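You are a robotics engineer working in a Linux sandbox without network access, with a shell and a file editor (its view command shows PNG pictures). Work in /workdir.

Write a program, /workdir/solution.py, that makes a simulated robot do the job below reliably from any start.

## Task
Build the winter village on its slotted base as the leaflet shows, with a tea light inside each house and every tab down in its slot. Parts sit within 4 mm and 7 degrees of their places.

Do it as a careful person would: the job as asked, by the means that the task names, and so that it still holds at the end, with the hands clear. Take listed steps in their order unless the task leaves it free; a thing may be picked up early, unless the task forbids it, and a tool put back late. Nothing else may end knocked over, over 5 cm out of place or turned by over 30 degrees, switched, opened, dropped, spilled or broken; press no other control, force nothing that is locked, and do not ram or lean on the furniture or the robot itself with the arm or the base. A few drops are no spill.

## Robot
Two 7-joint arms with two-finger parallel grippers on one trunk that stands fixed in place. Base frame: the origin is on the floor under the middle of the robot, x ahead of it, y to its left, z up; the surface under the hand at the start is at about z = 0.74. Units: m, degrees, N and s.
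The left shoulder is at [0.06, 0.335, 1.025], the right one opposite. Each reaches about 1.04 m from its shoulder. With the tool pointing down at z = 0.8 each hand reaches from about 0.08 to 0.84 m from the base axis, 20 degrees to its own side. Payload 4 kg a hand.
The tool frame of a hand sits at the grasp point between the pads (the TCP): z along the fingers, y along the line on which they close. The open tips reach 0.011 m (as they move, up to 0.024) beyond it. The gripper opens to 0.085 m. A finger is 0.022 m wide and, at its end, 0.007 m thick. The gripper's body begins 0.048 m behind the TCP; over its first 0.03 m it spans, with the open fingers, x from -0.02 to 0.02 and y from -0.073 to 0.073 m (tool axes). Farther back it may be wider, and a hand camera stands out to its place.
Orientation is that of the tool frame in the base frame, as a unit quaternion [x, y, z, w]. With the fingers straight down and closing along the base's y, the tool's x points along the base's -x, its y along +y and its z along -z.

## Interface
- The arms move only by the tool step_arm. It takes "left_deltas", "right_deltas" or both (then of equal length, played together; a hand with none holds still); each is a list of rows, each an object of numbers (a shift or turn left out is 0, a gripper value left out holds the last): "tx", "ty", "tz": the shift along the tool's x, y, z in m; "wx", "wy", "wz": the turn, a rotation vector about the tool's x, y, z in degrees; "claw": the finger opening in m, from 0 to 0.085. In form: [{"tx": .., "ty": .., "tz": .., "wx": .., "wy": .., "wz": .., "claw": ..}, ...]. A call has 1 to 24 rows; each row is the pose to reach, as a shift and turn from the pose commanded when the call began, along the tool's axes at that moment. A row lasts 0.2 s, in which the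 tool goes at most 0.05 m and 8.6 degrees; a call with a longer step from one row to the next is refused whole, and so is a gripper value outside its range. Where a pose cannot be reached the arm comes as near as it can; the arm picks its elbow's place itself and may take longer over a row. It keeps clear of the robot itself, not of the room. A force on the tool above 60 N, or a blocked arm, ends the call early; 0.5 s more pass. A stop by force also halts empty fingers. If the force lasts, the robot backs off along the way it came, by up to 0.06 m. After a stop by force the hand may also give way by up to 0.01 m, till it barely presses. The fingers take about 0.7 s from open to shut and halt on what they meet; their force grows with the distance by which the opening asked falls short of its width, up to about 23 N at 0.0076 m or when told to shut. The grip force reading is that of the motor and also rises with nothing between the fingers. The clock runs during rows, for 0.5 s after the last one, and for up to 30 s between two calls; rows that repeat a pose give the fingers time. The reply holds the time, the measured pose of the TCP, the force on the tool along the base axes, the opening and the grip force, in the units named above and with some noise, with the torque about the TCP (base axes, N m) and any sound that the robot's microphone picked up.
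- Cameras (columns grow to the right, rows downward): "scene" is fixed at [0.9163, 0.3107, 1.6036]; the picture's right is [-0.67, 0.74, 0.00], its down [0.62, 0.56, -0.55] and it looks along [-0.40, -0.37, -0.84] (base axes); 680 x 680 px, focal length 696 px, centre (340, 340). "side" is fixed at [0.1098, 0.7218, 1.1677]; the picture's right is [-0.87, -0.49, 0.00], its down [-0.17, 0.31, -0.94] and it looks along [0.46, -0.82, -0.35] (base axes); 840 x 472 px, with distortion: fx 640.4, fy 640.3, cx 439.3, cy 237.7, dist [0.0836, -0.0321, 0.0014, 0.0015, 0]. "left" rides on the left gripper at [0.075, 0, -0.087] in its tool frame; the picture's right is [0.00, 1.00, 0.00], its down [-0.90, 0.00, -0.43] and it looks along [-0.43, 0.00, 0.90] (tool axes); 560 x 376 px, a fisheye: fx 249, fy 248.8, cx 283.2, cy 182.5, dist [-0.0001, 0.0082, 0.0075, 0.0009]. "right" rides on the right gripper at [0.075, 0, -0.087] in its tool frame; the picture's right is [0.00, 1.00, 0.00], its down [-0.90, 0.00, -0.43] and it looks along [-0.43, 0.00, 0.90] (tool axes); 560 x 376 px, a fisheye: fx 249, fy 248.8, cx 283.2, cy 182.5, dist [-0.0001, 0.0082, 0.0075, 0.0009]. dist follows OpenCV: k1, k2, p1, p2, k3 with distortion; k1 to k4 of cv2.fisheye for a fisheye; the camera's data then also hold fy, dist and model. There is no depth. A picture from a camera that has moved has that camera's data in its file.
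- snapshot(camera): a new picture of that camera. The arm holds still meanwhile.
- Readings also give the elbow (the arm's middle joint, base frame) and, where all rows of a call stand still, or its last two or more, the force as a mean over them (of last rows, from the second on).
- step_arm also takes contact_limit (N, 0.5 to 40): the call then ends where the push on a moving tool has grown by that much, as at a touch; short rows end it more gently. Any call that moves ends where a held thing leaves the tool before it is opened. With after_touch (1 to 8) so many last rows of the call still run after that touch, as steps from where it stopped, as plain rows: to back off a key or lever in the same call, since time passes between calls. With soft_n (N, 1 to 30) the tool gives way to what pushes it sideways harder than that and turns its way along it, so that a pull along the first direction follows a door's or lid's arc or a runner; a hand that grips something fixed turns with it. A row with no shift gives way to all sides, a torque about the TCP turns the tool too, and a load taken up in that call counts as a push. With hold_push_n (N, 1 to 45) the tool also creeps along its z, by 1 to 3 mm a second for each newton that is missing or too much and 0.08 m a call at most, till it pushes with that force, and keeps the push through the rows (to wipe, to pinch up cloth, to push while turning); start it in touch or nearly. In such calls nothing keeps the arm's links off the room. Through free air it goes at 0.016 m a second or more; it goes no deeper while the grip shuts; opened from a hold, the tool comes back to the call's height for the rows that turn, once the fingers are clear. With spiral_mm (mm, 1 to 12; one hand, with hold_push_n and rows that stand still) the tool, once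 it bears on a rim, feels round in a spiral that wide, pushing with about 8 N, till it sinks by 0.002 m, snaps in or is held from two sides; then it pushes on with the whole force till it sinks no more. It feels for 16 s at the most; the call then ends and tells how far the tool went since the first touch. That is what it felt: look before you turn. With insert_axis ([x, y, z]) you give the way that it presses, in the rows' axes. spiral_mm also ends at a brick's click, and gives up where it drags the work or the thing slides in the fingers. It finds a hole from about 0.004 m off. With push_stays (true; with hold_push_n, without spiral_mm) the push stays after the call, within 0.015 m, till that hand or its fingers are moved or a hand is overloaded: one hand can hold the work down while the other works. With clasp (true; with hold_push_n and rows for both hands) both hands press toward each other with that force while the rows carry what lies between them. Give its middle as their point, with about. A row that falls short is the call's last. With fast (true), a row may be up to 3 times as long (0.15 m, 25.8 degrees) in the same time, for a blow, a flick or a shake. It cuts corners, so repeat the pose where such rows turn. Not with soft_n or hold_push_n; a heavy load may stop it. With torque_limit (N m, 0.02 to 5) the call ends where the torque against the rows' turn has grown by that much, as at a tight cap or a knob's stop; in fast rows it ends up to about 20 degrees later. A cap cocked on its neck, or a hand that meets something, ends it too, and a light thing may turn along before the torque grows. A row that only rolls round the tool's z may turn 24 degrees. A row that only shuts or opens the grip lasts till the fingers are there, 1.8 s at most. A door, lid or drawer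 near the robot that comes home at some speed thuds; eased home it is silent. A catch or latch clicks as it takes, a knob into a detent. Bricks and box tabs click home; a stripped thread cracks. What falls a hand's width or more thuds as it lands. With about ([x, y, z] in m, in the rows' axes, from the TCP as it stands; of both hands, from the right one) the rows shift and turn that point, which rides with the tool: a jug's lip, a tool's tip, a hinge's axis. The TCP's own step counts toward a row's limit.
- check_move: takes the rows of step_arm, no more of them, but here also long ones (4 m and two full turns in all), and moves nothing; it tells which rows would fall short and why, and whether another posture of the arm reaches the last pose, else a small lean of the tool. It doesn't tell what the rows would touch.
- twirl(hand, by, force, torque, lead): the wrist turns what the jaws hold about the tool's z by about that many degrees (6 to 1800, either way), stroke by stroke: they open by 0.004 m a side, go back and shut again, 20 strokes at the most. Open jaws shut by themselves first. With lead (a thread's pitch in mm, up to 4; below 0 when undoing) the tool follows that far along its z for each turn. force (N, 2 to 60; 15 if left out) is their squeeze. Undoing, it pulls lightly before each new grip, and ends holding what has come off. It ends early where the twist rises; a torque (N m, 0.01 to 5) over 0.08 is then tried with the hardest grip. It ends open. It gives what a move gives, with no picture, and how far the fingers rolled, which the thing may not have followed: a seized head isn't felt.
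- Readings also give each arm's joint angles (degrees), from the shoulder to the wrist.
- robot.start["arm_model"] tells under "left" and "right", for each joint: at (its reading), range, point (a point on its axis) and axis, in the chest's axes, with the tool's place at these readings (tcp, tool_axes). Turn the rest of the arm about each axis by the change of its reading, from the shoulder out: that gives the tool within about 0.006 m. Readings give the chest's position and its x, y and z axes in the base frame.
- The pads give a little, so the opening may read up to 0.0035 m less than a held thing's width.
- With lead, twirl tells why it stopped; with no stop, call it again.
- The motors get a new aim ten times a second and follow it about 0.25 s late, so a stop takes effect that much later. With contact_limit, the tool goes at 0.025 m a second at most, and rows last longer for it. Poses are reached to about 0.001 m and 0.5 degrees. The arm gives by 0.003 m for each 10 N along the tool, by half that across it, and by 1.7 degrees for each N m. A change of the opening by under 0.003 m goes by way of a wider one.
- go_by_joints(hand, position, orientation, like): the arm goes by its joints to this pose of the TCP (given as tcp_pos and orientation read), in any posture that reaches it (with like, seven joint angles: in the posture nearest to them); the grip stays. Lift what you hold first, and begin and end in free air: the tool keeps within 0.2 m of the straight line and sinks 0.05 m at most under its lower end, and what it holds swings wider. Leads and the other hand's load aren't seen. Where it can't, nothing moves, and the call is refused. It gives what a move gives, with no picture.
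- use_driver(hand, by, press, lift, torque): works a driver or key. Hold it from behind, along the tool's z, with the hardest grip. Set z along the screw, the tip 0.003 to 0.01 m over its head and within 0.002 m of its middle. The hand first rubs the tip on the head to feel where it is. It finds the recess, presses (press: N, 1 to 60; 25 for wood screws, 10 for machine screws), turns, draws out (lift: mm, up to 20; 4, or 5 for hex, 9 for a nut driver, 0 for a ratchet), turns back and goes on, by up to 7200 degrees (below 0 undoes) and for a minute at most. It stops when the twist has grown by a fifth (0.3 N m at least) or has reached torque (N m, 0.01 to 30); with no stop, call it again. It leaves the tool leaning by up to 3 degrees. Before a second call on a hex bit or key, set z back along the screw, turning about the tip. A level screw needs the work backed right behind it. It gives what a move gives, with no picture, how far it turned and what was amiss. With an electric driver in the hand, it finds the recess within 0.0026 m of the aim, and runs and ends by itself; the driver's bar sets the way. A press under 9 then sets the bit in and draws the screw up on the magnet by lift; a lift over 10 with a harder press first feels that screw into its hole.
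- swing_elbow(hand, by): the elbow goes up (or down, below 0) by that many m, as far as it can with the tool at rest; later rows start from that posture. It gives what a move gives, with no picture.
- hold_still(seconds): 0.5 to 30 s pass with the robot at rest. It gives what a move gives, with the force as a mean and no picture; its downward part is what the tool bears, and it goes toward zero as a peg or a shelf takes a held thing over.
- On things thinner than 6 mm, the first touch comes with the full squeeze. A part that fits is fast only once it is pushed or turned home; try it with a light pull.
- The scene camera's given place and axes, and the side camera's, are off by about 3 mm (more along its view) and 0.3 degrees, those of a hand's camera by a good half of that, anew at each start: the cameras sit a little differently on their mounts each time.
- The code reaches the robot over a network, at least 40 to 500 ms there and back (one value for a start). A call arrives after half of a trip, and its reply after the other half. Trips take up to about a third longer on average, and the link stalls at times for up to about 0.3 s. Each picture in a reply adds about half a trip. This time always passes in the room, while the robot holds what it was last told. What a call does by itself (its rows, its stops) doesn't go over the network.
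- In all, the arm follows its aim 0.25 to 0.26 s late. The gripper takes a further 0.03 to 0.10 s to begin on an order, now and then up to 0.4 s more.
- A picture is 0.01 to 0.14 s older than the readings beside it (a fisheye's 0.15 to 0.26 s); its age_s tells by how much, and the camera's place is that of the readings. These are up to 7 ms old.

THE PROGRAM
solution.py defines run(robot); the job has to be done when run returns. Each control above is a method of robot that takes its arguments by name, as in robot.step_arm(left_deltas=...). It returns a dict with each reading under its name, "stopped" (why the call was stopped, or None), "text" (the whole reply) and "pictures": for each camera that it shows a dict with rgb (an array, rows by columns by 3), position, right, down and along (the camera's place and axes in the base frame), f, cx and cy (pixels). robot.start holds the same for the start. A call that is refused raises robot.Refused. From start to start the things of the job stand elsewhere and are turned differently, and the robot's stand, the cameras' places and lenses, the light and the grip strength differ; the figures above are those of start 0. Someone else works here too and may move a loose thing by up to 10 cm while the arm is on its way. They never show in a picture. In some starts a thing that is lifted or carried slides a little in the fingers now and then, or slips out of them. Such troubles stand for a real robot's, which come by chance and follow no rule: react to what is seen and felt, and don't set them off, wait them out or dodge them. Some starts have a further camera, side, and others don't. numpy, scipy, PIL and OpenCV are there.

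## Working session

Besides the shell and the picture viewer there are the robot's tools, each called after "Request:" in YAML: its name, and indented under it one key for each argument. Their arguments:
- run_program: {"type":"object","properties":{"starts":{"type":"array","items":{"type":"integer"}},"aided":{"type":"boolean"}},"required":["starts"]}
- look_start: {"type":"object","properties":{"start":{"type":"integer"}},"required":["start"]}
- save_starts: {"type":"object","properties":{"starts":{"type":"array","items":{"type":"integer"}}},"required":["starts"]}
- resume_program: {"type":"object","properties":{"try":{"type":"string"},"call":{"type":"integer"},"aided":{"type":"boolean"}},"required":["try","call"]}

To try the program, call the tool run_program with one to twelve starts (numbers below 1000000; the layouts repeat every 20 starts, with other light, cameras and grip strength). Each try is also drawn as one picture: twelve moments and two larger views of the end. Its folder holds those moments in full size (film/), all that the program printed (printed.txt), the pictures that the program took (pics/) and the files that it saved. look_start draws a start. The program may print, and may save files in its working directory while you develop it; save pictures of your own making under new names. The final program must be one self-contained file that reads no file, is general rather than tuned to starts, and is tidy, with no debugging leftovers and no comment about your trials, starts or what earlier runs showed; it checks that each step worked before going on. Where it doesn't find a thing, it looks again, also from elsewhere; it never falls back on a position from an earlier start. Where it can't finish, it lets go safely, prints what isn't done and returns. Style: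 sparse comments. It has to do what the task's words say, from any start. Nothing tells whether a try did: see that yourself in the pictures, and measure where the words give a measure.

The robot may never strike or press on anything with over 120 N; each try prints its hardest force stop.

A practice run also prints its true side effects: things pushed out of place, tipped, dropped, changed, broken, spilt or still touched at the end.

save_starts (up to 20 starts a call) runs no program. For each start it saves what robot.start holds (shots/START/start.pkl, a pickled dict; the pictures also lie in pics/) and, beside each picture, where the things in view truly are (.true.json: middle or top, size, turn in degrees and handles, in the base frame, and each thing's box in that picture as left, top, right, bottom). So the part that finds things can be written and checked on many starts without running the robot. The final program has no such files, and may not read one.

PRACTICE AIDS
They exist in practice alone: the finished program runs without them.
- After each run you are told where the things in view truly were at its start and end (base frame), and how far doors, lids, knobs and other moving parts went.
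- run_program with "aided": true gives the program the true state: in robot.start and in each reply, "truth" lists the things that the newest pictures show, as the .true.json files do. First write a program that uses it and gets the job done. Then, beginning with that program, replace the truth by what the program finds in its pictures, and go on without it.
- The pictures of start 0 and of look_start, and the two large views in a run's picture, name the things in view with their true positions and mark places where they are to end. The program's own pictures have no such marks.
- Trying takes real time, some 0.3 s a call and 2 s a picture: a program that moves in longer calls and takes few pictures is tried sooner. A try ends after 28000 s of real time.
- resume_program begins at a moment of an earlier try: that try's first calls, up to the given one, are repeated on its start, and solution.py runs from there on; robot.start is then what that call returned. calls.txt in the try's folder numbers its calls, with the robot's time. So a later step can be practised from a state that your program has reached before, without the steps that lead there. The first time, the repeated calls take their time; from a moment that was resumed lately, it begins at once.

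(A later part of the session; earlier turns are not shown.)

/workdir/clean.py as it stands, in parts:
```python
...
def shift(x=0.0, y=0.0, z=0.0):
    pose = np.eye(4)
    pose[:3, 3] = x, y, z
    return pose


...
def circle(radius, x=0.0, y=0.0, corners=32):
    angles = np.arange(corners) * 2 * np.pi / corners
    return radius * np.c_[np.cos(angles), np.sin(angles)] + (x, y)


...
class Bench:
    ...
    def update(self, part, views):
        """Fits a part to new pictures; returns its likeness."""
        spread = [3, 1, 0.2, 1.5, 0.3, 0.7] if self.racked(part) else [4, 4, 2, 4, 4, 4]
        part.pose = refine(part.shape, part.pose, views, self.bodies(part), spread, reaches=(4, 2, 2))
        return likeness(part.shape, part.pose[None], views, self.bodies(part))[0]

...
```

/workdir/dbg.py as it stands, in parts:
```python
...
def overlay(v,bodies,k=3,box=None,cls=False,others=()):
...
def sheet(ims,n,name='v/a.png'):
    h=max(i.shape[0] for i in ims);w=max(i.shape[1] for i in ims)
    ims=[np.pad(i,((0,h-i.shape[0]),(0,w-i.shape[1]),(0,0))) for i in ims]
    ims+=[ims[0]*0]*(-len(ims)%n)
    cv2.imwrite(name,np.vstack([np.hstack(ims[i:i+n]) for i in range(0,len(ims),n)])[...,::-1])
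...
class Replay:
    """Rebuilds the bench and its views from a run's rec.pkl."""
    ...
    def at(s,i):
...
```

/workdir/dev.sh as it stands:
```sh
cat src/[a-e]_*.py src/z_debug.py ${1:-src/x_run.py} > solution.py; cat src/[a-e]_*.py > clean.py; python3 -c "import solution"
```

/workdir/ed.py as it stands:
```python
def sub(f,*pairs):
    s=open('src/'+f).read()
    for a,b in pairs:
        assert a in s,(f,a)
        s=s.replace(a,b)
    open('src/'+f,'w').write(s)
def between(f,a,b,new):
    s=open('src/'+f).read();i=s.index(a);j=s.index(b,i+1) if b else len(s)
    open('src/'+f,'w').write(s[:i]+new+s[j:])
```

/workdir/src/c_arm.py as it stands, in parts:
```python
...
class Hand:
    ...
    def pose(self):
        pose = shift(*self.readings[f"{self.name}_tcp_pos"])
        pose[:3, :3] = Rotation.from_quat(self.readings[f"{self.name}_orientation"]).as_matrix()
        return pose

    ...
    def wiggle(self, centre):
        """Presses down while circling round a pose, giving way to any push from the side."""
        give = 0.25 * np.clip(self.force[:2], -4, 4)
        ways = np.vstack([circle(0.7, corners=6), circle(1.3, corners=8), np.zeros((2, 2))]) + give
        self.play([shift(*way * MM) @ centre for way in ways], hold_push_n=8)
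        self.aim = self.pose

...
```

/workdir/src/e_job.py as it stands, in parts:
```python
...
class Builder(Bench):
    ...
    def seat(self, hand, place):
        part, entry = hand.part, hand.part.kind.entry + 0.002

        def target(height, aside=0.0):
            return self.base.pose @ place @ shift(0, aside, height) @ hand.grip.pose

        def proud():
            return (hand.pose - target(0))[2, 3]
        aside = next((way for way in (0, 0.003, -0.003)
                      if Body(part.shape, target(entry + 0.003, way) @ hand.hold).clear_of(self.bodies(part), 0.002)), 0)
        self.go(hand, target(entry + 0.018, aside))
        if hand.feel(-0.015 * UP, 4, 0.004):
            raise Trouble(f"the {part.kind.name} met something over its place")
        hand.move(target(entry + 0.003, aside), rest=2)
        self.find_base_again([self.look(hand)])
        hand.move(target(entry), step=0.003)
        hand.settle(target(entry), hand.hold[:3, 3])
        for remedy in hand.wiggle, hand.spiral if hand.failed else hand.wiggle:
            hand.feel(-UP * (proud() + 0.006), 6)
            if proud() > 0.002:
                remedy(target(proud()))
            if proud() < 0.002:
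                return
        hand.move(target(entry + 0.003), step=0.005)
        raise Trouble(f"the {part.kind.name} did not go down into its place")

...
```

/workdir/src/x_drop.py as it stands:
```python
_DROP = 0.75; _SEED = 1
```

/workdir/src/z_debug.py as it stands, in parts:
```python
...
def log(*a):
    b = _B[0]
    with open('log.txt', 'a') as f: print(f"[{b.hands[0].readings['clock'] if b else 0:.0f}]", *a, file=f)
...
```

View /workdir/runs/018_start78/film.png

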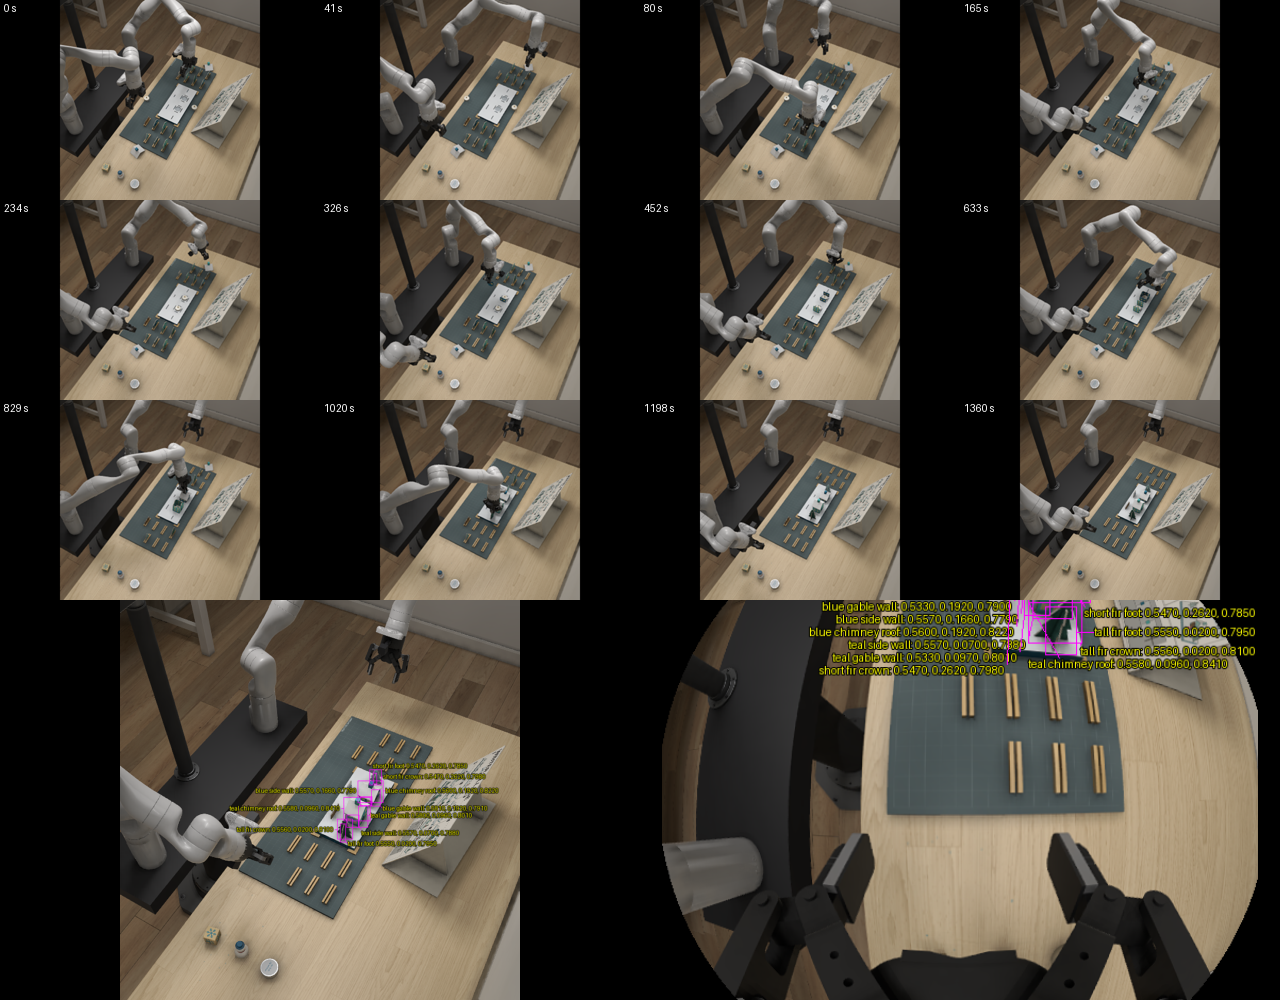

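```bash
cd /workdir; cat > stat.py.txt <<'E'
E
rm stat.py.txt; cat > t_stat.py <<'E'
import re,glob,sys,numpy as np,collections
np.set_printoptions(precision=1,suppress=True,linewidth=200)
F=collections.defaultdict(list);P=collections.defaultdict(list);W=[]
vec=lambda s:np.array(s.split(),float)
for d in sorted(sum([glob.glob(f'runs/{a}_*') for a in sys.argv[1:]],[])):
    name=None;first=True;prev=''
    for l in open(d+'/log.txt'):
        if m:=re.search(r'STEP (.*) call',l): name=m[1];first=True
        if 'REVIEW' in l: name=None
        if m:=re.search(r'closed .*?\[(.*?)\]',l[6:]): tilt=vec(m[1])
        if (m:=re.search(r'feel \[(.*)\] -> \[(.*)\]',l)):
            if first: F[name].append(vec(m[2]));first=False
            prev=m[2]
        if m:=re.search(r'(wiggle|spiral \S+) \[(.*?)\]',l): W.append((d[-7:],name,tilt,prev,m[1],m[2]))
        if name and (m:=re.search(r'placed (.*) (\S+) \[(.*)\]',l)): P[name].append(np.r_[float(m[2])*10,vec(m[3])])
for k in F:
    f=np.array(F[k]);p=np.array(P[k]);print(f'{k:18}',len(f),'z',np.percentile(f[:,2],[0,25,50,75,90,100]),'placed max',abs(p[:,1:]).max(0),'zmean %.1f'%p[:,3].mean(),'min score %.1f'%p[:,0].min())
for w in W: print(*w)
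E
python t_stat.py 016 018
```

```text
tea light          40 z [-0.8 -0.3  0.   0.3  0.6  2.2] placed max [0.9 1.3 1.8 1.6 2.2 0.8] zmean -0.7 min score 7.0
blue side wall     40 z [-0.7 -0.2 -0.1  8.1  8.9 10.8] placed max [1.8 0.9 1.6 0.4 0.5 1.1] zmean -0.7 min score 7.5
teal side wall     40 z [-0.6 -0.2  0.   1.7  8.9 11. ] placed max [1.1 0.5 1.1 0.2 0.3 1. ] zmean -0.5 min score 8.1
blue gable wall    40 z [-0.9 -0.5 -0.1  0.1  8.9  9.1] placed max [0.9 0.6 1.3 0.3 0.3 1. ] zmean -0.5 min score 7.8
teal gable wall    40 z [-1.1 -0.5 -0.3  0.   0.2 16.7] placed max [1.  0.6 1.1 0.3 0.3 0.7] zmean -0.5 min score 7.5
blue roof          20 z [-0.5 -0.2  0.1  0.5  2.9  4. ] placed max [0.7 3.3 1.9 0.9 0.8 0.7] zmean -0.6 min score 7.3
teal roof          20 z [-0.7 -0.4 -0.2 -0.1  0.3  1.2] placed max [0.6 1.5 1.2 0.9 0.6 0.9] zmean -0.5 min score 6.9
short fir foot     20 z [-0.5 -0.1  0.2  9.1  9.3  9.7] placed max [1.2 0.8 2.5 3.  0.7 4.2] zmean 1.8 min score 6.7
tall fir foot      20 z [-0.7 -0.4 -0.2 -0.1  1.1  8.7] placed max [0.8 0.8 0.6 0.8 0.3 2.4] zmean 0.1 min score 7.2
short fir crown    20 z [-0.6 -0.2  0.2  0.4  4.4  6.3] placed max [1.  0.9 2.1 1.6 2.2 2.6] zmean 0.3 min score 4.8
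tall fir crown     20 z [-0.9 -0.4 -0.1  0.1  8.4 35. ] placed max [0.7 1.2 0.6 0.4 0.3 1.4] zmean -0.1 min score 6.4
fence              20 z [-0.8 -0.2 -0.1  0.1  1.5  9.6] placed max [0.8 0.7 1.2 0.9 0.8 0.9] zmean 0.7 min score 6.7
bear               20 z [-0.3 -0.   0.3  0.7  9.1  9.6] placed max [0.7 1.  1.  1.1 0.4 1.1] zmean 0.3 min score 6.7
start60 teal side wall [90. -7.  2.]  0.1 -0.1  8.4 wiggle -0.4  0.2  0.2
start60 short fir foot [90.  0.  4.] -0.4 -0.2  9.3 wiggle -0.4 -0.3 -0.2
start61 blue side wall [-90.   0.   3.] -0. -0.  8. wiggle -0.2  0.2 -0.4
start61 tall fir crown [90.  0.  0.] -0.7  0.   8.4 wiggle -1.3  0.8  8.1
start61 tall fir crown [90.  0.  0.] -2.5  0.3  7.4 wiggle -1.1  0.7 -0.9
start62 tea light [-160.    7.    5.] 0.5 0.6 2.2 wiggle 1.3 1.2 1.4
start62 blue gable wall [90. -0.  3.] -0.1 -0.7  9.  wiggle  0.4 -0.6 -0.3
start62 blue roof [-91.  -0.  -0.] -0.1 -0.3  2.9 wiggle  0.6 -1.5  2.2
start62 blue roof [-91.  -0.  -0.]  0.9 -1.2  2.2 wiggle  0.7 -1.   2. 
start62 short fir crown [90.  0. -1.] -0.2  0.3  6.3 wiggle -0.3  0.6  5.9
start62 short fir crown [90.  0. -1.] -0.3  0.6  6.2 wiggle -0.5  0.7  6. 
start63 tall fir foot [180. -45.   0.] 0.7 0.1 8.7 wiggle  0.1 -0.3  1.2
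start63 short fir crown [-90.   0.   1.] 0.5 0.4 4.8 wiggle  0.9  1.4 -0.3
start64 blue side wall [90. -0.  4.] -0.1 -0.2  8.7 wiggle -0.   0.1 -0.5
start64 blue side wall [-90.  -0.   1.] 0.1 0.3 8.4 wiggle -0.2  0.6 -0.7
start64 teal side wall [90. -0.  3.]  0.1 -0.6  9.5 wiggle  0.1 -0.3  0. 
start64 teal side wall [90.  0.  3.]  0.1 -0.   9.  wiggle -0.1  0.5 -0.2
start64 blue gable wall [90. -0.  3.] 0.7 0.2 9.1 wiggle  0.3  0.2 -0.1
start64 short fir foot [-188.   46.   16.] -0.2  0.   8.1 wiggle -0.2  0.1 -0.1
start64 tall fir crown [90. -0. -0.] -0.5  0.4  8.4 wiggle -0.5  1.3  7.9
start64 tall fir crown [90. -0. -0.] -0.1  1.4  7.2 wiggle -0.   1.7 -0.3
start64 bear [89.  0.  6.] -0.4 -0.1  9.6 wiggle -0.3 -0.4  0.3
start65 blue side wall [-90.  -0.   3.] 1.2 0.6 9.7 wiggle 1.2 1.3 9.1
start65 blue side wall [-90.  -0.   3.] 1.2 1.2 9.2 wiggle 1.1 1.2 8.8
start65 blue gable wall [-90.   0.   3.]  0.4 -0.1  7.7 wiggle  0.5 -0.4 -0.8
start65 short fir crown [90.  0. -0.]  0.4 -0.2  4.3 wiggle -0.   0.2  4.1
start65 short fir crown [90.  0. -0.] 0.3 0.5 4.2 wiggle -0.   0.6  4. 
start67 teal side wall [90.  0.  3.]  0.4 -0.1  7.4 wiggle -0.2  0.5 -0.8
start69 blue side wall [90. -0.  3.] 0.3 0.1 9.  wiggle  0.3 -0.3  0. 
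start69 teal side wall [90.  0.  3.] -0.7  0.5  9.7 wiggle -0.   0.5  1.6
start69 blue gable wall [90. -0.  3.] -0.5  0.1  9.  wiggle -0.3 -0.3 -0.2
start69 short fir foot [90.  0.  3.] 0.2 0.  8.9 wiggle  0.2  0.1 -0.1
start69 tall fir foot [-90.  -0.   4.] 0.4 0.1 8.6 wiggle  0.6 -0.6 -0.2
start69 tall fir crown [90. -0.  1.] -1.3  0.3 35.  wiggle -2.4  0.9 34.7
start69 tall fir crown [90. -0.  1.] -3.1  0.1 35.2 wiggle -1.9 -0.8 34.7
start70 blue side wall [-90.   0.   3.] 0.6 0.4 8.6 wiggle  0.2  0.8 -0.4
start71 blue side wall [90.  0.  4.] -0.3 -0.2  8.9 wiggle -0.   0.2 -0.3
start71 blue side wall [-90.   0.   2.] 0.1 0.5 8.4 wiggle  0.3  0.5 -0.6
start71 teal side wall [89.  0.  2.] -0.3  0.3  8.9 wiggle  0.7 -0.1 -0.7
start71 teal side wall [90. -0.  4.] -0.1 -0.5  8.8 wiggle  0.3  0.2 -0.5
start71 fence [90.  7. -2.] -0.6 -0.7  9.  wiggle  0.7  0.1 -0.6
start71 bear [90.  0.  4.] -0.2 -0.4  9.1 wiggle -0.1  0.  -0.2
start72 blue side wall [90. -0.  3.] -0.2 -0.4  8.9 wiggle -0.3 -0.5 -0.2
start72 teal side wall [90.  0.  3.] -0.1  0.5 11.  wiggle 0.3 0.3 1.8
start72 short fir foot [90.  0.  5.] -0.3  0.2  9.1 wiggle 0.3 0.1 0.1
start73 blue side wall [-90.   0.   2.] 0.1 0.4 7.9 wiggle  0.4  0.5 -0.7
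start73 teal side wall [90.  0.  3.] 0.2 0.  8.5 wiggle -0.3  0.1 -0.1
start73 teal gable wall [-90.   0.   4.]  0.5 -0.   8.5 wiggle  0.5 -0.6 -0.5
start73 short fir foot [90. -0.  3.] -0.2 -0.5  9.2 wiggle -0.5 -0.1 -0.1
start74 teal side wall [90.  0.  3.] -0.1  0.1  4.6 wiggle -0.7  0.5  4.6
start74 teal side wall [90.  0.  3.]  0.  -0.1  4.7 wiggle -0.5  0.2  4.6
start74 blue roof [-97.  -1.  -0.]  0.4 -0.6  4.  wiggle  0.4 -0.4  3.7
start74 blue roof [-97.  -1.  -0.]  0.7 -0.3  3.8 wiggle  0.7 -0.1  3.5
start74 short fir foot [-180.   45.    0.] 0.2 0.6 9.4 wiggle -0.1 -0.3  0. 
start74 bear [90. -0.  4.] -0.6  0.3  9.3 wiggle  0.2 -0.4 -0. 
start75 blue side wall [-91.   0.   3.]  0.1 -1.5 10.8 wiggle  0.4  0.5 -0.3
start75 short fir foot [90.  0.  2.] -0.1  0.6  9.7 wiggle  0.5 -0.1  0.2
start75 fence [-90.  -7.  -1.] -1.  -0.1  9.6 wiggle -0.9  0.2  0.1
start76 blue gable wall [-90.   0.   3.]  0.3 -0.5  8.9 wiggle  0.4 -0.2 -0.5
start76 short fir foot [90.  0.  3.] -0.2 -0.3  9.1 wiggle -0.1 -0.4 -0.1
start77 blue gable wall [90. -0.  2.] 0.3 0.1 8.6 wiggle  0.1 -0.3 -0.2
start77 tall fir crown [89.  0. -0.] 0.7 0.1 7.8 wiggle -0.1 -0.1 -0.3
start78 blue roof [-194.   10.   12.] 0.4 0.5 3.3 wiggle -0.1  2.8  2.1
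start79 blue side wall [-91.   7.   3.]  0.4 -0.2  9.1 wiggle  0.5 -0.1 -0. 
start79 blue gable wall [90.  0.  3.] -0.1 -0.2  9.1 wiggle  0.3 -0.4 -0.1
```

```bash
cd /workdir; cat > t_sf.py <<'E'
from dbg import *
ims=[]
for run in ('018_start70','018_start76'):
    R=Replay(run)
    I=[i for i,d in enumerate(R.rec) if d['why']=='look_at' and any(n=='short fir foot' and pl is not None for n,P,pl,h in d['parts'])][:2]
    V=[R.at(i) for i in I];b=R.b
    p=[p for p in b.parts if p.kind.name=='short fir foot'][0]
    p.pose=b.base.pose@p.place
    ims+=[overlay(v,[p],5,(p.centre,50)) for v in V[:1]]
    print(b.update(p,V),(p.pose-b.base.pose@p.place)[:3,3]*1e3)
    ims+=[overlay(v,[p],5,(p.centre,50)) for v in V]
sheet(ims,3)
E
python t_sf.py
```

```text
0.7097294908918852 [ 0.11 -0.46  1.85]
0.7246780545781708 [ 1.06 -0.59  1.48]
```

View /workdir/v/a.png

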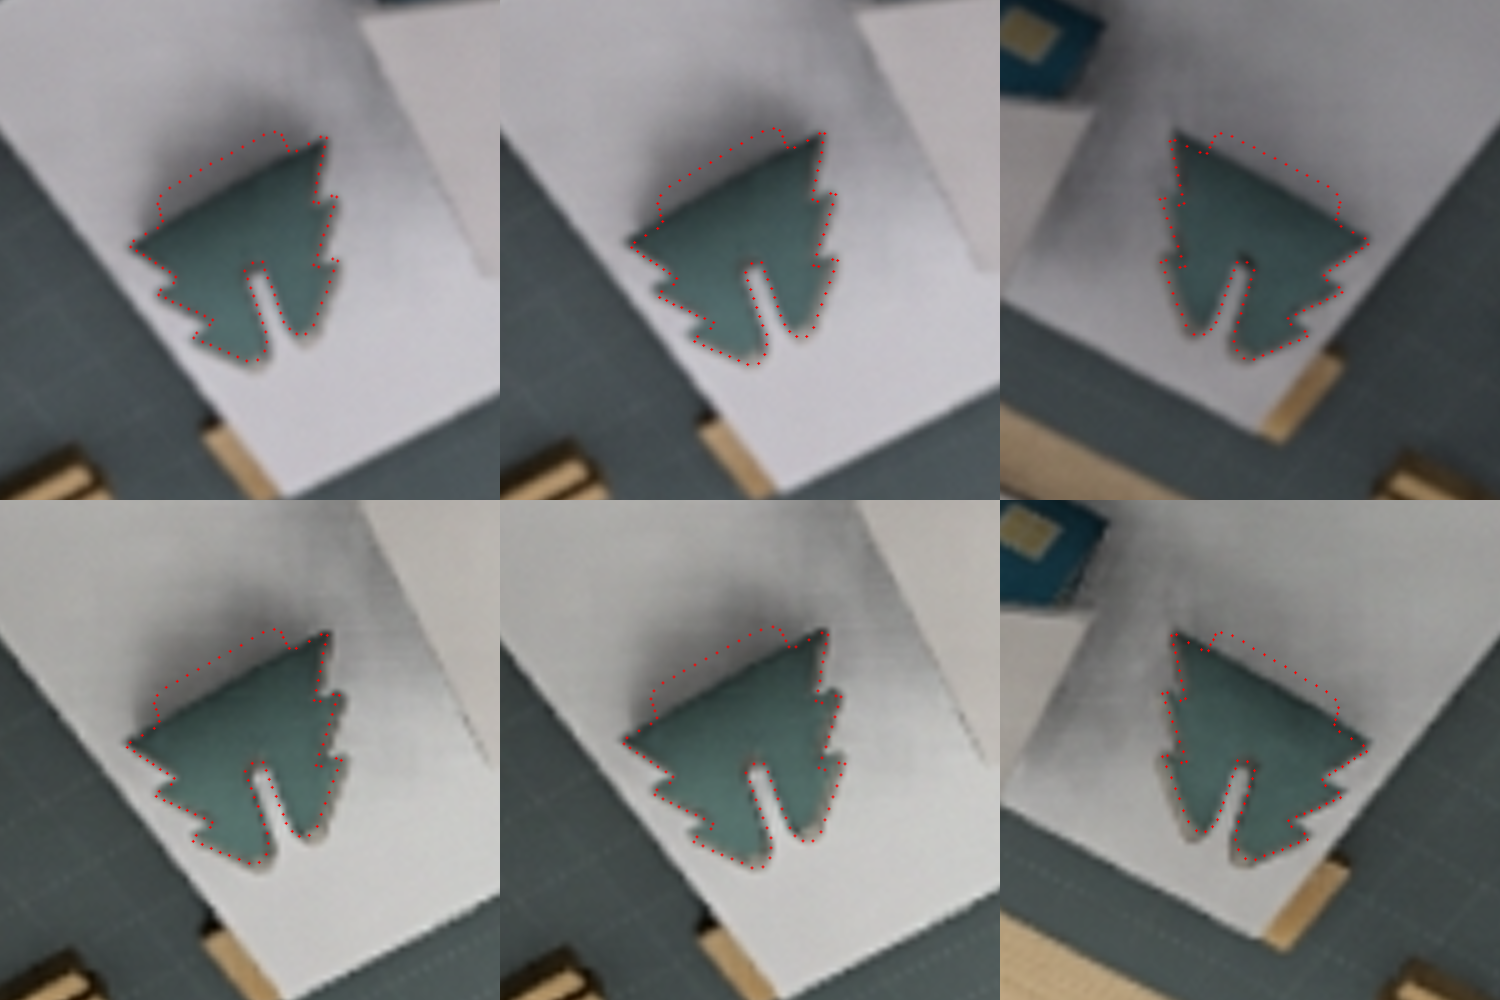

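```bash
cd /workdir; cat > e1.py <<'E'
from ed import *
sub('c_arm.py',('''        ways = np.vstack([circle(0.7, corners=6), circle(1.3, corners=8), np.zeros((2, 2))]) + give
''','''        ways = np.vstack([circle(0.7, *give, 6), circle(1.3, *give, 8), np.zeros((2, 2))])
'''))
sub('e_job.py',('''        for remedy in hand.wiggle, hand.spiral if hand.failed else hand.wiggle:
''','''        seated = shift(z=-entry) @ hand.aim
        for remedy in hand.wiggle, hand.spiral if hand.failed else hand.wiggle:
'''),('remedy(target(proud()))','remedy(shift(z=proud()) @ seated)'))
E
python e1.py; echo "_DROP = 0.75; _SEED = 2" > src/x_drop.py; sh dev.sh src/x_drop.py
```

```text
(no output)
```

Request:
run_program:
  starts: [20,22,25,28,29,33,38,39]
  aided: true

```text
start 20: the program ran to its end; ended at 3195 s after 1939 calls; force stops 0; side effects: gt tin was pushed out of place; picture: runs/019_start20/film.png
truly, at the start (base frame, m): blue gable wall middle [0.661, 0.21, 0.783], turned -90.0 degrees; blue side wall middle [0.601, -0.33, 0.772], turned -90.0 degrees; blue gable wall middle [0.542, -0.23, 0.783], turned -90.0 degrees; blue side wall middle [0.661, 0.31, 0.772], turned -90.0 degrees; blue chimney roof middle [0.452, -0.107, 0.771], turned 146.0 degrees; battery tea light middle [0.357, 0.192, 0.76], turned 62.0 degrees; teal gable wall middle [0.602, -0.23, 0.794], turned -90.0 degrees; teal side wall middle [0.541, 0.21, 0.781], turned -90.0 degrees; teal gable wall middle [0.662, -0.33, 0.794], turned -90.0 degrees; teal side wall middle [0.541, 0.31, 0.781], turned -90.0 degrees; teal chimney roof middle [0.457, 0.076, 0.774], turned 33.0 degrees; battery tea light middle [0.434, -0.023, 0.764], turned 153.0 degrees; tall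 fir foot middle [0.662, -0.23, 0.788], turned -90.0 degrees; tall fir crown middle [0.6, 0.21, 0.792], turned -90.0 degrees; short fir foot middle [0.601, 0.31, 0.778], turned -90.0 degrees; short fir crown middle [0.54, -0.33, 0.78], turned -90.0 degrees
truly, at the end (base frame, m): blue gable wall middle [0.661, 0.21, 0.783], turned -90.0 degrees; blue side wall middle [0.601, -0.33, 0.772], turned -90.0 degrees; blue gable wall middle [0.542, -0.23, 0.783], turned -90.0 degrees; blue side wall middle [0.661, 0.31, 0.772], turned -90.0 degrees; blue chimney roof middle [0.452, -0.107, 0.771], turned 146.0 degrees; battery tea light middle [0.607, 0.042, 0.778], turned 70.0 degrees; teal gable wall middle [0.602, -0.23, 0.794], turned -90.0 degrees; teal side wall middle [0.541, 0.21, 0.781], turned -90.0 degrees; teal gable wall middle [0.662, -0.33, 0.794], turned -90.0 degrees; teal side wall middle [0.541, 0.31, 0.781], turned -90.0 degrees; teal chimney roof middle [0.457, 0.076, 0.774], turned 33.0 degrees; battery tea light middle [0.109, 0.149, 0.062], turned -172.0 degrees; tall fir foot middle [0.662, -0.23, 0.788], turned -90.0 degrees; tall fir crown middle [0.6, 0.21, 0.792], turned -90.0 degrees; short fir foot middle [0.601, 0.31, 0.778], turned -90.0 degrees; short fir crown middle [0.54, -0.33, 0.78], turned -90.0 degrees
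Setback: the tea light slipped out of the fingers.
Setback: the tea light had to be put down.
Setback: no tea light is to be seen.
Setback: no tea light is to be seen.
Setback: no tea light is to be seen.
Setback: no tea light is to be seen.
Setback: no tea light is to be seen.
Setback: the fingers did not close on the tea light.
Setback: the fingers did not close on the tea light.
Setback: the fingers did not close on the tea light.
Setback: no tea light is to be seen.
Setback: the fingers did not close on the tea light.
Setback: no tea light is to be seen.
Setback: the fingers did not close on the tea light.
Setback: the fingers did not close on the tea light.
Setback: no tea light is to be seen.
Setback: the fingers did not close on the tea light.
Setback: no tea light is to be seen.
Setback: no tea light is to be seen.
Setback: no tea light is to be seen.
Setback: no tea light is to be seen.
Setback: the fingers did not close on the tea light.
Setback: no tea light is to be seen.
Setback: no tea light is to be seen.
Setback: no tea light is to be seen.
Setback: no tea light is to be seen.
Setback: no tea light is to be seen.
Setback: no tea light is to be seen.
Setback: no tea light is to be seen.
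Setback: no tea light is to be seen.
Setback: no tea light is to be seen.
Setback: no tea light is to be seen.
Setback: no tea light is to be seen.
Setback: no tea light is to be seen.
Setback: no tea light is to be seen.
Setback: no tea light is to be seen.
Setback: no tea light is to be seen.
Not in place: tea light, blue side wall, blue side wall, teal side wall, teal side wall, blue gable wall, blue gable wall, teal gable wall, teal gable wall, blue roof, teal roof, short fir foot, tall fir foot, short fir crown, tall fir crown, fence, bear.

start 22: the program ran to its end; ended at 2749 s after 1495 calls; force stops 0; side effects: none; picture: runs/019_start22/film.png
truly, at the start (base frame, m): blue gable wall middle [0.561, 0.31, 0.783], turned -90.0 degrees; blue side wall middle [0.501, -0.23, 0.772], turned -90.0 degrees; blue gable wall middle [0.442, -0.13, 0.783], turned -90.0 degrees; blue side wall middle [0.561, 0.41, 0.772], turned -90.0 degrees; blue chimney roof middle [0.313, -0.081, 0.771], turned 89.0 degrees; battery tea light middle [0.339, 0.306, 0.764], turned 164.0 degrees; teal gable wall middle [0.502, -0.13, 0.794], turned -90.0 degrees; teal side wall middle [0.441, 0.31, 0.781], turned -90.0 degrees; teal gable wall middle [0.562, -0.23, 0.794], turned -90.0 degrees; teal side wall middle [0.441, 0.41, 0.781], turned -90.0 degrees; teal chimney roof middle [0.353, 0.164, 0.774], turned -37.0 degrees; battery tea light middle [0.614, -0.004, 0.761], turned 160.0 degrees; tall fir foot middle [0.562, -0.13, 0.788], turned -90.0 degrees; tall fir crown middle [0.5, 0.31, 0.792], turned -90.0 degrees; short fir foot middle [0.501, 0.41, 0.778], turned -90.0 degrees; short fir crown middle [0.44, -0.23, 0.78], turned -90.0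 degrees
truly, at the end (base frame, m): blue gable wall middle [0.531, 0.142, 0.79], turned 90.0 degrees; blue side wall middle [0.507, 0.169, 0.779], turned 180.0 degrees; blue gable wall middle [0.483, 0.143, 0.791], turned -90.0 degrees; blue side wall middle [0.507, 0.116, 0.779], turned 0.0 degrees; blue chimney roof middle [0.507, 0.142, 0.822], turned 89.0 degrees; battery tea light middle [0.508, 0.047, 0.778], turned 96.0 degrees; teal gable wall middle [0.531, 0.047, 0.801], turned 90.0 degrees; teal side wall middle [0.507, 0.02, 0.788], turned 180.0 degrees; teal gable wall middle [0.484, 0.046, 0.801], turned 90.0 degrees; teal side wall middle [0.507, 0.073, 0.788], turned 0.0 degrees; teal chimney roof middle [0.508, 0.047, 0.841], turned -90.0 degrees; battery tea light middle [0.508, 0.143, 0.778], turned -1.0 degrees; tall fir foot middle [0.506, -0.03, 0.795], turned -90.0 degrees; tall fir crown middle [0.506, -0.03, 0.81], turned 179.0 degrees; short fir foot middle [0.497, 0.212, 0.785], turned 90.0 degrees; short fir crown middle [0.497, 0.212, 0.798], turned 0.0 degrees
Setback: the tea light slipped out of the fingers.
Setback: the tea light slipped out of the fingers.
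Setback: the blue side wall slipped out of the fingers.
Setback: the teal side wall slipped out of the fingers.
Setback: the blue gable wall slipped out of the fingers.
Setback: the teal gable wall slipped out of the fingers.
Setback: the teal gable wall slipped out of the fingers.
Setback: the blue roof slipped out of the fingers.
Setback: the teal roof slipped out of the fingers.
Setback: the short fir foot slipped out of the fingers.
Setback: the tall fir crown slipped out of the fingers.
Setback: the bear slipped out of the fingers.
The village is built.

start 25: the program ran to its end; ended at 3283 s after 1834 calls; force stops 0; side effects: none; picture: runs/019_start25/film.png
truly, at the start (base frame, m): blue gable wall middle [0.561, 0.31, 0.783], turned -90.0 degrees; blue side wall middle [0.501, -0.23, 0.772], turned -90.0 degrees; blue gable wall middle [0.441, -0.13, 0.783], turned -90.0 degrees; blue side wall middle [0.561, 0.41, 0.772], turned -90.0 degrees; blue chimney roof middle [0.292, -0.021, 0.771], turned 121.0 degrees; battery tea light middle [0.309, -0.143, 0.764], turned -40.0 degrees; teal gable wall middle [0.502, -0.13, 0.794], turned -90.0 degrees; teal side wall middle [0.441, 0.31, 0.781], turned -90.0 degrees; teal gable wall middle [0.562, -0.23, 0.794], turned -90.0 degrees; teal side wall middle [0.441, 0.41, 0.781], turned -90.0 degrees; teal chimney roof middle [0.326, 0.159, 0.774], turned 67.0 degrees; battery tea light middle [0.283, 0.301, 0.764], turned -77.0 degrees; tall fir foot middle [0.562, -0.13, 0.788], turned -90.0 degrees; tall fir crown middle [0.5, 0.31, 0.792], turned -90.0 degrees; short fir foot middle [0.501, 0.41, 0.778], turned -90.0 degrees; short fir crown middle [0.44, -0.23, 0.78],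 turned -90.0 degrees
truly, at the end (base frame, m): blue gable wall middle [0.531, 0.142, 0.79], turned -90.0 degrees; blue side wall middle [0.508, 0.169, 0.779], turned -180.0 degrees; blue gable wall middle [0.484, 0.143, 0.79], turned -90.0 degrees; blue side wall middle [0.508, 0.116, 0.779], turned 0.0 degrees; blue chimney roof middle [0.508, 0.142, 0.822], turned -90.0 degrees; battery tea light middle [0.508, 0.046, 0.778], turned -129.0 degrees; teal gable wall middle [0.531, 0.046, 0.801], turned -90.0 degrees; teal side wall middle [0.508, 0.019, 0.788], turned 0.0 degrees; teal gable wall middle [0.484, 0.046, 0.801], turned -90.0 degrees; teal side wall middle [0.507, 0.073, 0.788], turned 0.0 degrees; teal chimney roof middle [0.509, 0.046, 0.841], turned -90.0 degrees; battery tea light middle [0.507, 0.143, 0.778], turned -76.0 degrees; tall fir foot middle [0.505, -0.03, 0.795], turned -90.0 degrees; tall fir crown middle [0.505, -0.029, 0.81], turned 0.0 degrees; short fir foot middle [0.498, 0.213, 0.785], turned 90.0 degrees; short fir crown middle [0.498, 0.212, 0.798], turned 0.0 degrees
Setback: the tea light slipped out of the fingers.
Setback: the blue gable wall slipped out of the fingers.
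Setback: the teal gable wall slipped out of the fingers.
Setback: the blue roof slipped out of the fingers.
Setback: the teal roof slipped out of the fingers.
Setback: the tall fir foot slipped out of the fingers.
Setback: the short fir crown slipped out of the fingers.
Setback: the short fir crown did not go down into its place.
Setback: the short fir crown does not sit in its place.
Setback: the short fir crown did not go down into its place.
Setback: the short fir crown does not sit in its place.
Setback: the short fir foot slipped out of the fingers.
Setback: the tall fir crown slipped out of the fingers.
Setback: the fence slipped out of the fingers.
Setback: the bear slipped out of the fingers.
The village is built.

start 28: the program ran to its end; ended at 2174 s after 1213 calls; force stops 0; side effects: none; picture: runs/019_start28/film.png
truly, at the start (base frame, m): blue gable wall middle [0.561, 0.16, 0.783], turned -90.0 degrees; blue side wall middle [0.501, -0.38, 0.772], turned -90.0 degrees; blue gable wall middle [0.442, -0.28, 0.783], turned -90.0 degrees; blue side wall middle [0.561, 0.26, 0.772], turned -90.0 degrees; blue chimney roof middle [0.383, -0.373, 0.771], turned -83.0 degrees; battery tea light middle [0.286, 0.087, 0.764], turned 3.0 degrees; teal gable wall middle [0.502, -0.28, 0.794], turned -90.0 degrees; teal side wall middle [0.441, 0.16, 0.781], turned -90.0 degrees; teal gable wall middle [0.562, -0.38, 0.794], turned -90.0 degrees; teal side wall middle [0.441, 0.26, 0.781], turned -90.0 degrees; teal chimney roof middle [0.293, -0.179, 0.774], turned 36.0 degrees; battery tea light middle [0.281, 0.17, 0.764], turned 48.0 degrees; tall fir foot middle [0.562, -0.28, 0.788], turned -90.0 degrees; tall fir crown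 middle [0.5, 0.16, 0.792], turned -90.0 degrees; short fir foot middle [0.501, 0.26, 0.778], turned -90.0 degrees; short fir crown middle [0.44, -0.38, 0.78], turned -90.0 degrees
truly, at the end (base frame, m): blue gable wall middle [0.532, -0.008, 0.791], turned -90.0 degrees; blue side wall middle [0.507, 0.018, 0.779], turned 180.0 degrees; blue gable wall middle [0.484, -0.008, 0.79], turned -90.0 degrees; blue side wall middle [0.507, -0.034, 0.779], turned 0.0 degrees; blue chimney roof middle [0.509, -0.008, 0.822], turned -90.0 degrees; battery tea light middle [0.508, -0.008, 0.778], turned 42.0 degrees; teal gable wall middle [0.531, -0.104, 0.801], turned -90.0 degrees; teal side wall middle [0.508, -0.131, 0.788], turned -180.0 degrees; teal gable wall middle [0.484, -0.104, 0.801], turned -90.0 degrees; teal side wall middle [0.508, -0.077, 0.788], turned 0.0 degrees; teal chimney roof middle [0.508, -0.104, 0.841], turned -90.0 degrees; battery tea light middle [0.507, -0.104, 0.778], turned 19.0 degrees; tall fir foot middle [0.506, -0.18, 0.795], turned -90.0 degrees; tall fir crown middle [0.506, -0.18, 0.81], turned 0.0 degrees; short fir foot middle [0.497, 0.062, 0.785], turned -90.0 degrees; short fir crown middle [0.498, 0.061, 0.798], turned -180.0 degrees
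Setback: the tea light slipped out of the fingers.
Setback: the blue side wall slipped out of the fingers.
Setback: the teal side wall slipped out of the fingers.
Setback: the teal side wall slipped out of the fingers.
Setback: the fingers did not close on the blue roof.
Setback: the blue roof slipped out of the fingers.
Setback: the tall fir foot slipped out of the fingers.
Setback: the fence slipped out of the fingers.
The village is built.

start 29: the program ran to its end; ended at 3556 s after 1766 calls; force stops 0; side effects: none; picture: runs/019_start29/film.png
truly, at the start (base frame, m): blue gable wall middle [0.561, 0.26, 0.783], turned -90.0 degrees; blue side wall middle [0.501, -0.28, 0.772], turned -90.0 degrees; blue gable wall middle [0.442, -0.18, 0.783], turned -90.0 degrees; blue side wall middle [0.561, 0.36, 0.772], turned -90.0 degrees; blue chimney roof middle [0.297, -0.208, 0.771], turned 56.0 degrees; battery tea light middle [0.258, -0.064, 0.76], turned 84.0 degrees; teal gable wall middle [0.502, -0.18, 0.794], turned -90.0 degrees; teal side wall middle [0.441, 0.26, 0.781], turned -90.0 degrees; teal gable wall middle [0.562, -0.28, 0.794], turned -90.0 degrees; teal side wall middle [0.441, 0.36, 0.781], turned -90.0 degrees; teal chimney roof middle [0.281, 0.167, 0.77], turned -31.0 degrees; battery tea light middle [0.303, 0.257, 0.764], turned 60.0 degrees; tall fir foot middle [0.562, -0.18, 0.788], turned -90.0 degrees; tall fir crown middle [0.5, 0.26, 0.792], turned -90.0 degrees; short fir foot middle [0.501, 0.36, 0.778], turned -90.0 degrees; short fir crown middle [0.44, -0.28, 0.78], turned -90.0 degrees
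truly, at the end (base frame, m): blue gable wall middle [0.532, 0.092, 0.791], turned -90.0 degrees; blue side wall middle [0.508, 0.119, 0.779], turned -180.0 degrees; blue gable wall middle [0.484, 0.092, 0.79], turned 90.0 degrees; blue side wall middle [0.508, 0.065, 0.779], turned 0.0 degrees; blue chimney roof middle [0.511, 0.092, 0.822], turned 90.0 degrees; battery tea light middle [0.507, -0.004, 0.778], turned -2.0 degrees; teal gable wall middle [0.531, -0.004, 0.801], turned -90.0 degrees; teal side wall middle [0.508, -0.03, 0.788], turned 0.0 degrees; teal gable wall middle [0.484, -0.004, 0.801], turned 90.0 degrees; teal side wall middle [0.508, 0.023, 0.788], turned 0.0 degrees; teal chimney roof middle [0.508, -0.004, 0.841], turned -90.0 degrees; battery tea light middle [0.508, 0.091, 0.778], turned 88.0 degrees; tall fir foot middle [0.506, -0.08, 0.795], turned -90.0 degrees; tall fir crown middle [0.506, -0.08, 0.81], turned 1.0 degrees; short fir foot middle [0.498, 0.162, 0.785], turned 90.0 degrees; short fir crown middle [0.498, 0.162, 0.798], turned 0.0 degrees
Setback: the tea light slipped out of the fingers.
Setback: the blue side wall slipped out of the fingers.
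Setback: the blue gable wall slipped out of the fingers.
Setback: the right arm finds no way to where it is needed.
Setback: the teal gable wall slipped out of the fingers.
Setback: the blue roof slipped out of the fingers.
Setback: the teal roof slipped out of the fingers.
Setback: the short fir foot slipped out of the fingers.
Setback: the short fir foot slipped out of the fingers.
Setback: the short fir foot slipped out of the fingers.
Setback: the tall fir foot slipped out of the fingers.
Setback: the short fir crown slipped out of the fingers.
Setback: the short fir crown slipped out of the fingers.
Setback: the tall fir crown slipped out of the fingers.
Setback: the fence slipped out of the fingers.
The village is built.

start 33: the program ran to its end; ended at 3175 s after 1411 calls; force stops 0; side effects: none; picture: runs/019_start33/film.png
truly, at the start (base frame, m): blue gable wall middle [0.561, 0.31, 0.783], turned -90.0 degrees; blue side wall middle [0.501, -0.23, 0.772], turned -90.0 degrees; blue gable wall middle [0.442, -0.13, 0.783], turned -90.0 degrees; blue side wall middle [0.561, 0.41, 0.772], turned -90.0 degrees; blue chimney roof middle [0.312, -0.089, 0.771], turned -116.0 degrees; battery tea light middle [0.289, 0.108, 0.764], turned -90.0 degrees; teal gable wall middle [0.502, -0.13, 0.794], turned -90.0 degrees; teal side wall middle [0.441, 0.31, 0.781], turned -90.0 degrees; teal gable wall middle [0.562, -0.23, 0.794], turned -90.0 degrees; teal side wall middle [0.441, 0.41, 0.781], turned -90.0 degrees; teal chimney roof middle [0.621, 0.395, 0.77], turned 28.0 degrees; battery tea light middle [0.264, 0.012, 0.761], turned -119.0 degrees; tall fir foot middle [0.562, -0.13, 0.788], turned -90.0 degrees; tall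 fir crown middle [0.5, 0.31, 0.792], turned -90.0 degrees; short fir foot middle [0.501, 0.41, 0.778], turned -90.0 degrees; short fir crown middle [0.44, -0.23, 0.78], turned -90.0 degrees
truly, at the end (base frame, m): blue gable wall middle [0.531, 0.143, 0.79], turned -90.0 degrees; blue side wall middle [0.508, 0.169, 0.779], turned -180.0 degrees; blue gable wall middle [0.484, 0.143, 0.79], turned -90.0 degrees; blue side wall middle [0.508, 0.116, 0.779], turned -1.0 degrees; blue chimney roof middle [0.507, 0.143, 0.822], turned -90.0 degrees; battery tea light middle [0.507, 0.142, 0.778], turned 109.0 degrees; teal gable wall middle [0.531, 0.047, 0.801], turned -90.0 degrees; teal side wall middle [0.508, 0.021, 0.788], turned 180.0 degrees; teal gable wall middle [0.484, 0.046, 0.801], turned -89.0 degrees; teal side wall middle [0.508, 0.073, 0.788], turned 0.0 degrees; teal chimney roof middle [0.508, 0.047, 0.841], turned -89.0 degrees; battery tea light middle [0.508, 0.047, 0.778], turned -18.0 degrees; tall fir foot middle [0.505, -0.03, 0.795], turned 90.0 degrees; tall fir crown middle [0.505, -0.03, 0.81], turned 0.0 degrees; short fir foot middle [0.497, 0.213, 0.785], turned 90.0 degrees; short fir crown middle [0.498, 0.213, 0.798], turned 0.0 degrees
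Setback: the tea light slipped out of the fingers.
Setback: the tea light slipped out of the fingers.
Setback: the teal side wall slipped out of the fingers.
Setback: the right arm finds no way to where it is needed.
Setback: the teal side wall slipped out of the fingers.
Setback: the blue gable wall slipped out of the fingers.
Setback: the right arm finds no way to where it is needed.
Setback: the teal gable wall slipped out of the fingers.
Setback: the teal roof slipped out of the fingers.
Setback: the short fir foot slipped out of the fingers.
Setback: the tall fir foot slipped out of the fingers.
Setback: the tall fir crown slipped out of the fingers.
Setback: the fence slipped out of the fingers.
The village is built.

start 38: the program ran to its end; ended at 4267 s after 2519 calls; force stops 0; side effects: none; picture: runs/019_start38/film.png
truly, at the start (base frame, m): blue gable wall middle [0.611, 0.36, 0.783], turned -90.0 degrees; blue side wall middle [0.551, -0.18, 0.772], turned -90.0 degrees; blue gable wall middle [0.491, -0.08, 0.783], turned -90.0 degrees; blue side wall middle [0.611, 0.46, 0.772], turned -90.0 degrees; blue chimney roof middle [0.482, -0.281, 0.767], turned -104.0 degrees; battery tea light middle [0.334, 0.074, 0.764], turned -99.0 degrees; teal gable wall middle [0.552, -0.08, 0.794], turned -90.0 degrees; teal side wall middle [0.491, 0.36, 0.781], turned -90.0 degrees; teal gable wall middle [0.612, -0.18, 0.794], turned -90.0 degrees; teal side wall middle [0.491, 0.46, 0.781], turned -90.0 degrees; teal chimney roof middle [0.576, 0.548, 0.77], turned 128.0 degrees; battery tea light middle [0.643, 0.162, 0.764], turned -101.0 degrees; tall fir foot middle [0.612, -0.08, 0.788], turned -90.0 degrees; tall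 fir crown middle [0.55, 0.36, 0.792], turned -90.0 degrees; short fir foot middle [0.551, 0.46, 0.778], turned -90.0 degrees; short fir crown middle [0.49, -0.18, 0.78], turned -90.0 degrees
truly, at the end (base frame, m): blue gable wall middle [0.581, 0.191, 0.79], turned -90.0 degrees; blue side wall middle [0.557, 0.218, 0.779], turned 180.0 degrees; blue gable wall middle [0.534, 0.192, 0.79], turned -90.0 degrees; blue side wall middle [0.557, 0.166, 0.779], turned 180.0 degrees; blue chimney roof middle [0.558, 0.192, 0.822], turned -90.0 degrees; battery tea light middle [0.556, 0.096, 0.778], turned -53.0 degrees; teal gable wall middle [0.581, 0.096, 0.801], turned -90.0 degrees; teal side wall middle [0.557, 0.069, 0.788], turned 180.0 degrees; teal gable wall middle [0.534, 0.096, 0.801], turned 90.0 degrees; teal side wall middle [0.557, 0.122, 0.788], turned 0.0 degrees; teal chimney roof middle [0.558, 0.096, 0.841], turned 90.0 degrees; battery tea light middle [0.557, 0.192, 0.778], turned 19.0 degrees; tall fir foot middle [0.555, 0.02, 0.795], turned -90.0 degrees; tall fir crown middle [0.493, 0.317, 0.757], turned -88.0 degrees; short fir foot middle [0.548, 0.262, 0.785], turned -90.0 degrees; short fir crown middle [0.547, 0.261, 0.798], turned 0.0 degrees
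Setback: the tea light slipped out of the fingers.
Setback: the tea light slipped out of the fingers.
Setback: the blue side wall slipped out of the fingers.
Setback: the blue side wall slipped out of the fingers.
Setback: the blue side wall slipped out of the fingers.
Setback: the fingers did not close on the blue side wall.
Setback: the teal side wall slipped out of the fingers.
Setback: the blue gable wall met something over its place.
Setback: the teal gable wall did not go down into its place.
Setback: the teal gable wall slipped out of the fingers.
Setback: the blue roof slipped out of the fingers.
Setback: the fingers did not close on the teal roof.
Setback: the short fir foot slipped out of the fingers.
Setback: the tall fir foot slipped out of the fingers.
Setback: the short fir crown slipped out of the fingers.
Setback: the tall fir crown slipped out of the fingers.
Setback: no hand can take the tall fir crown.
Setback: no hand can take the tall fir crown.
Setback: no hand can take the tall fir crown.
Setback: no hand can take the tall fir crown.
Setback: no hand can take the tall fir crown.
Setback: no hand can take the tall fir crown.
Setback: no hand can take the tall fir crown.
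Setback: no hand can take the tall fir crown.
Setback: no hand can take the tall fir crown.
Setback: no hand can take the tall fir crown.
Setback: no hand can take the tall fir crown.
Setback: no hand can take the tall fir crown.
Setback: no hand can take the tall fir crown.
Setback: no hand can take the tall fir crown.
Setback: no hand can take the tall fir crown.
Setback: no hand can take the tall fir crown.
Setback: no hand can take the tall fir crown.
Setback: no hand can take the tall fir crown.
Setback: no hand can take the tall fir crown.
Setback: no hand can take the tall fir crown.
Setback: no hand can take the tall fir crown.
Setback: no hand can take the tall fir crown.
Setback: no hand can take the tall fir crown.
Setback: no hand can take the tall fir crown.
Setback: no hand can take the tall fir crown.
Setback: no hand can take the tall fir crown.
Setback: no hand can take the tall fir crown.
Setback: no hand can take the tall fir crown.
Setback: no hand can take the tall fir crown.
Setback: no hand can take the tall fir crown.
Setback: no hand can take the tall fir crown.
Setback: no hand can take the tall fir crown.
Setback: no hand can take the tall fir crown.
Setback: no hand can take the tall fir crown.
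Not in place: tall fir crown, fence, bear.

start 39: the program ran to its end; ended at 2709 s after 1472 calls; force stops 0; side effects: none; picture: runs/019_start39/film.png
truly, at the start (base frame, m): blue gable wall middle [0.561, 0.36, 0.783], turned -90.0 degrees; blue side wall middle [0.501, -0.18, 0.772], turned -90.0 degrees; blue gable wall middle [0.441, -0.08, 0.783], turned -90.0 degrees; blue side wall middle [0.561, 0.46, 0.772], turned -90.0 degrees; blue chimney roof middle [0.349, -0.183, 0.771], turned 65.0 degrees; battery tea light middle [0.37, 0.113, 0.764], turned -77.0 degrees; teal gable wall middle [0.502, -0.08, 0.794], turned -90.0 degrees; teal side wall middle [0.441, 0.36, 0.781], turned -90.0 degrees; teal gable wall middle [0.562, -0.18, 0.794], turned -90.0 degrees; teal side wall middle [0.441, 0.46, 0.781], turned -90.0 degrees; teal chimney roof middle [0.265, 0.118, 0.772], turned -91.0 degrees; battery tea light middle [0.339, 0.471, 0.764], turned 179.0 degrees; tall fir foot middle [0.562, -0.08, 0.788], turned -90.0 degrees; tall fir crown middle [0.5, 0.36, 0.792], turned -90.0 degrees; short fir foot middle [0.501, 0.46, 0.778], turned -90.0 degrees; short fir crown middle [0.44, -0.18, 0.78], turned -90.0 degrees
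truly, at the end (base frame, m): blue gable wall middle [0.531, 0.193, 0.79], turned -90.0 degrees; blue side wall middle [0.507, 0.22, 0.779], turned -1.0 degrees; blue gable wall middle [0.484, 0.193, 0.79], turned -90.0 degrees; blue side wall middle [0.508, 0.166, 0.779], turned 0.0 degrees; blue chimney roof middle [0.508, 0.193, 0.822], turned 90.0 degrees; battery tea light middle [0.507, 0.194, 0.778], turned 1.0 degrees; teal gable wall middle [0.531, 0.097, 0.801], turned -90.0 degrees; teal side wall middle [0.508, 0.071, 0.788], turned 0.0 degrees; teal gable wall middle [0.484, 0.097, 0.801], turned -90.0 degrees; teal side wall middle [0.508, 0.124, 0.788], turned 0.0 degrees; teal chimney roof middle [0.509, 0.097, 0.841], turned -90.0 degrees; battery tea light middle [0.507, 0.096, 0.778], turned 110.0 degrees; tall fir foot middle [0.506, 0.021, 0.795], turned -90.0 degrees; tall fir crown middle [0.506, 0.02, 0.81], turned 0.0 degrees; short fir foot middle [0.498, 0.263, 0.785], turned -90.0 degrees; short fir crown middle [0.498, 0.263, 0.798], turned 0.0 degrees
Setback: the tea light slipped out of the fingers.
Setback: the tea light slipped out of the fingers.
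Setback: the teal side wall slipped out of the fingers.
Setback: the blue gable wall slipped out of the fingers.
Setback: the teal roof slipped out of the fingers.
Setback: the short fir foot slipped out of the fingers.
Setback: the short fir crown slipped out of the fingers.
Setback: the tall fir crown slipped out of the fingers.
Setback: the fence slipped out of the fingers.
Setback: the bear slipped out of the fingers.
The village is built.
```

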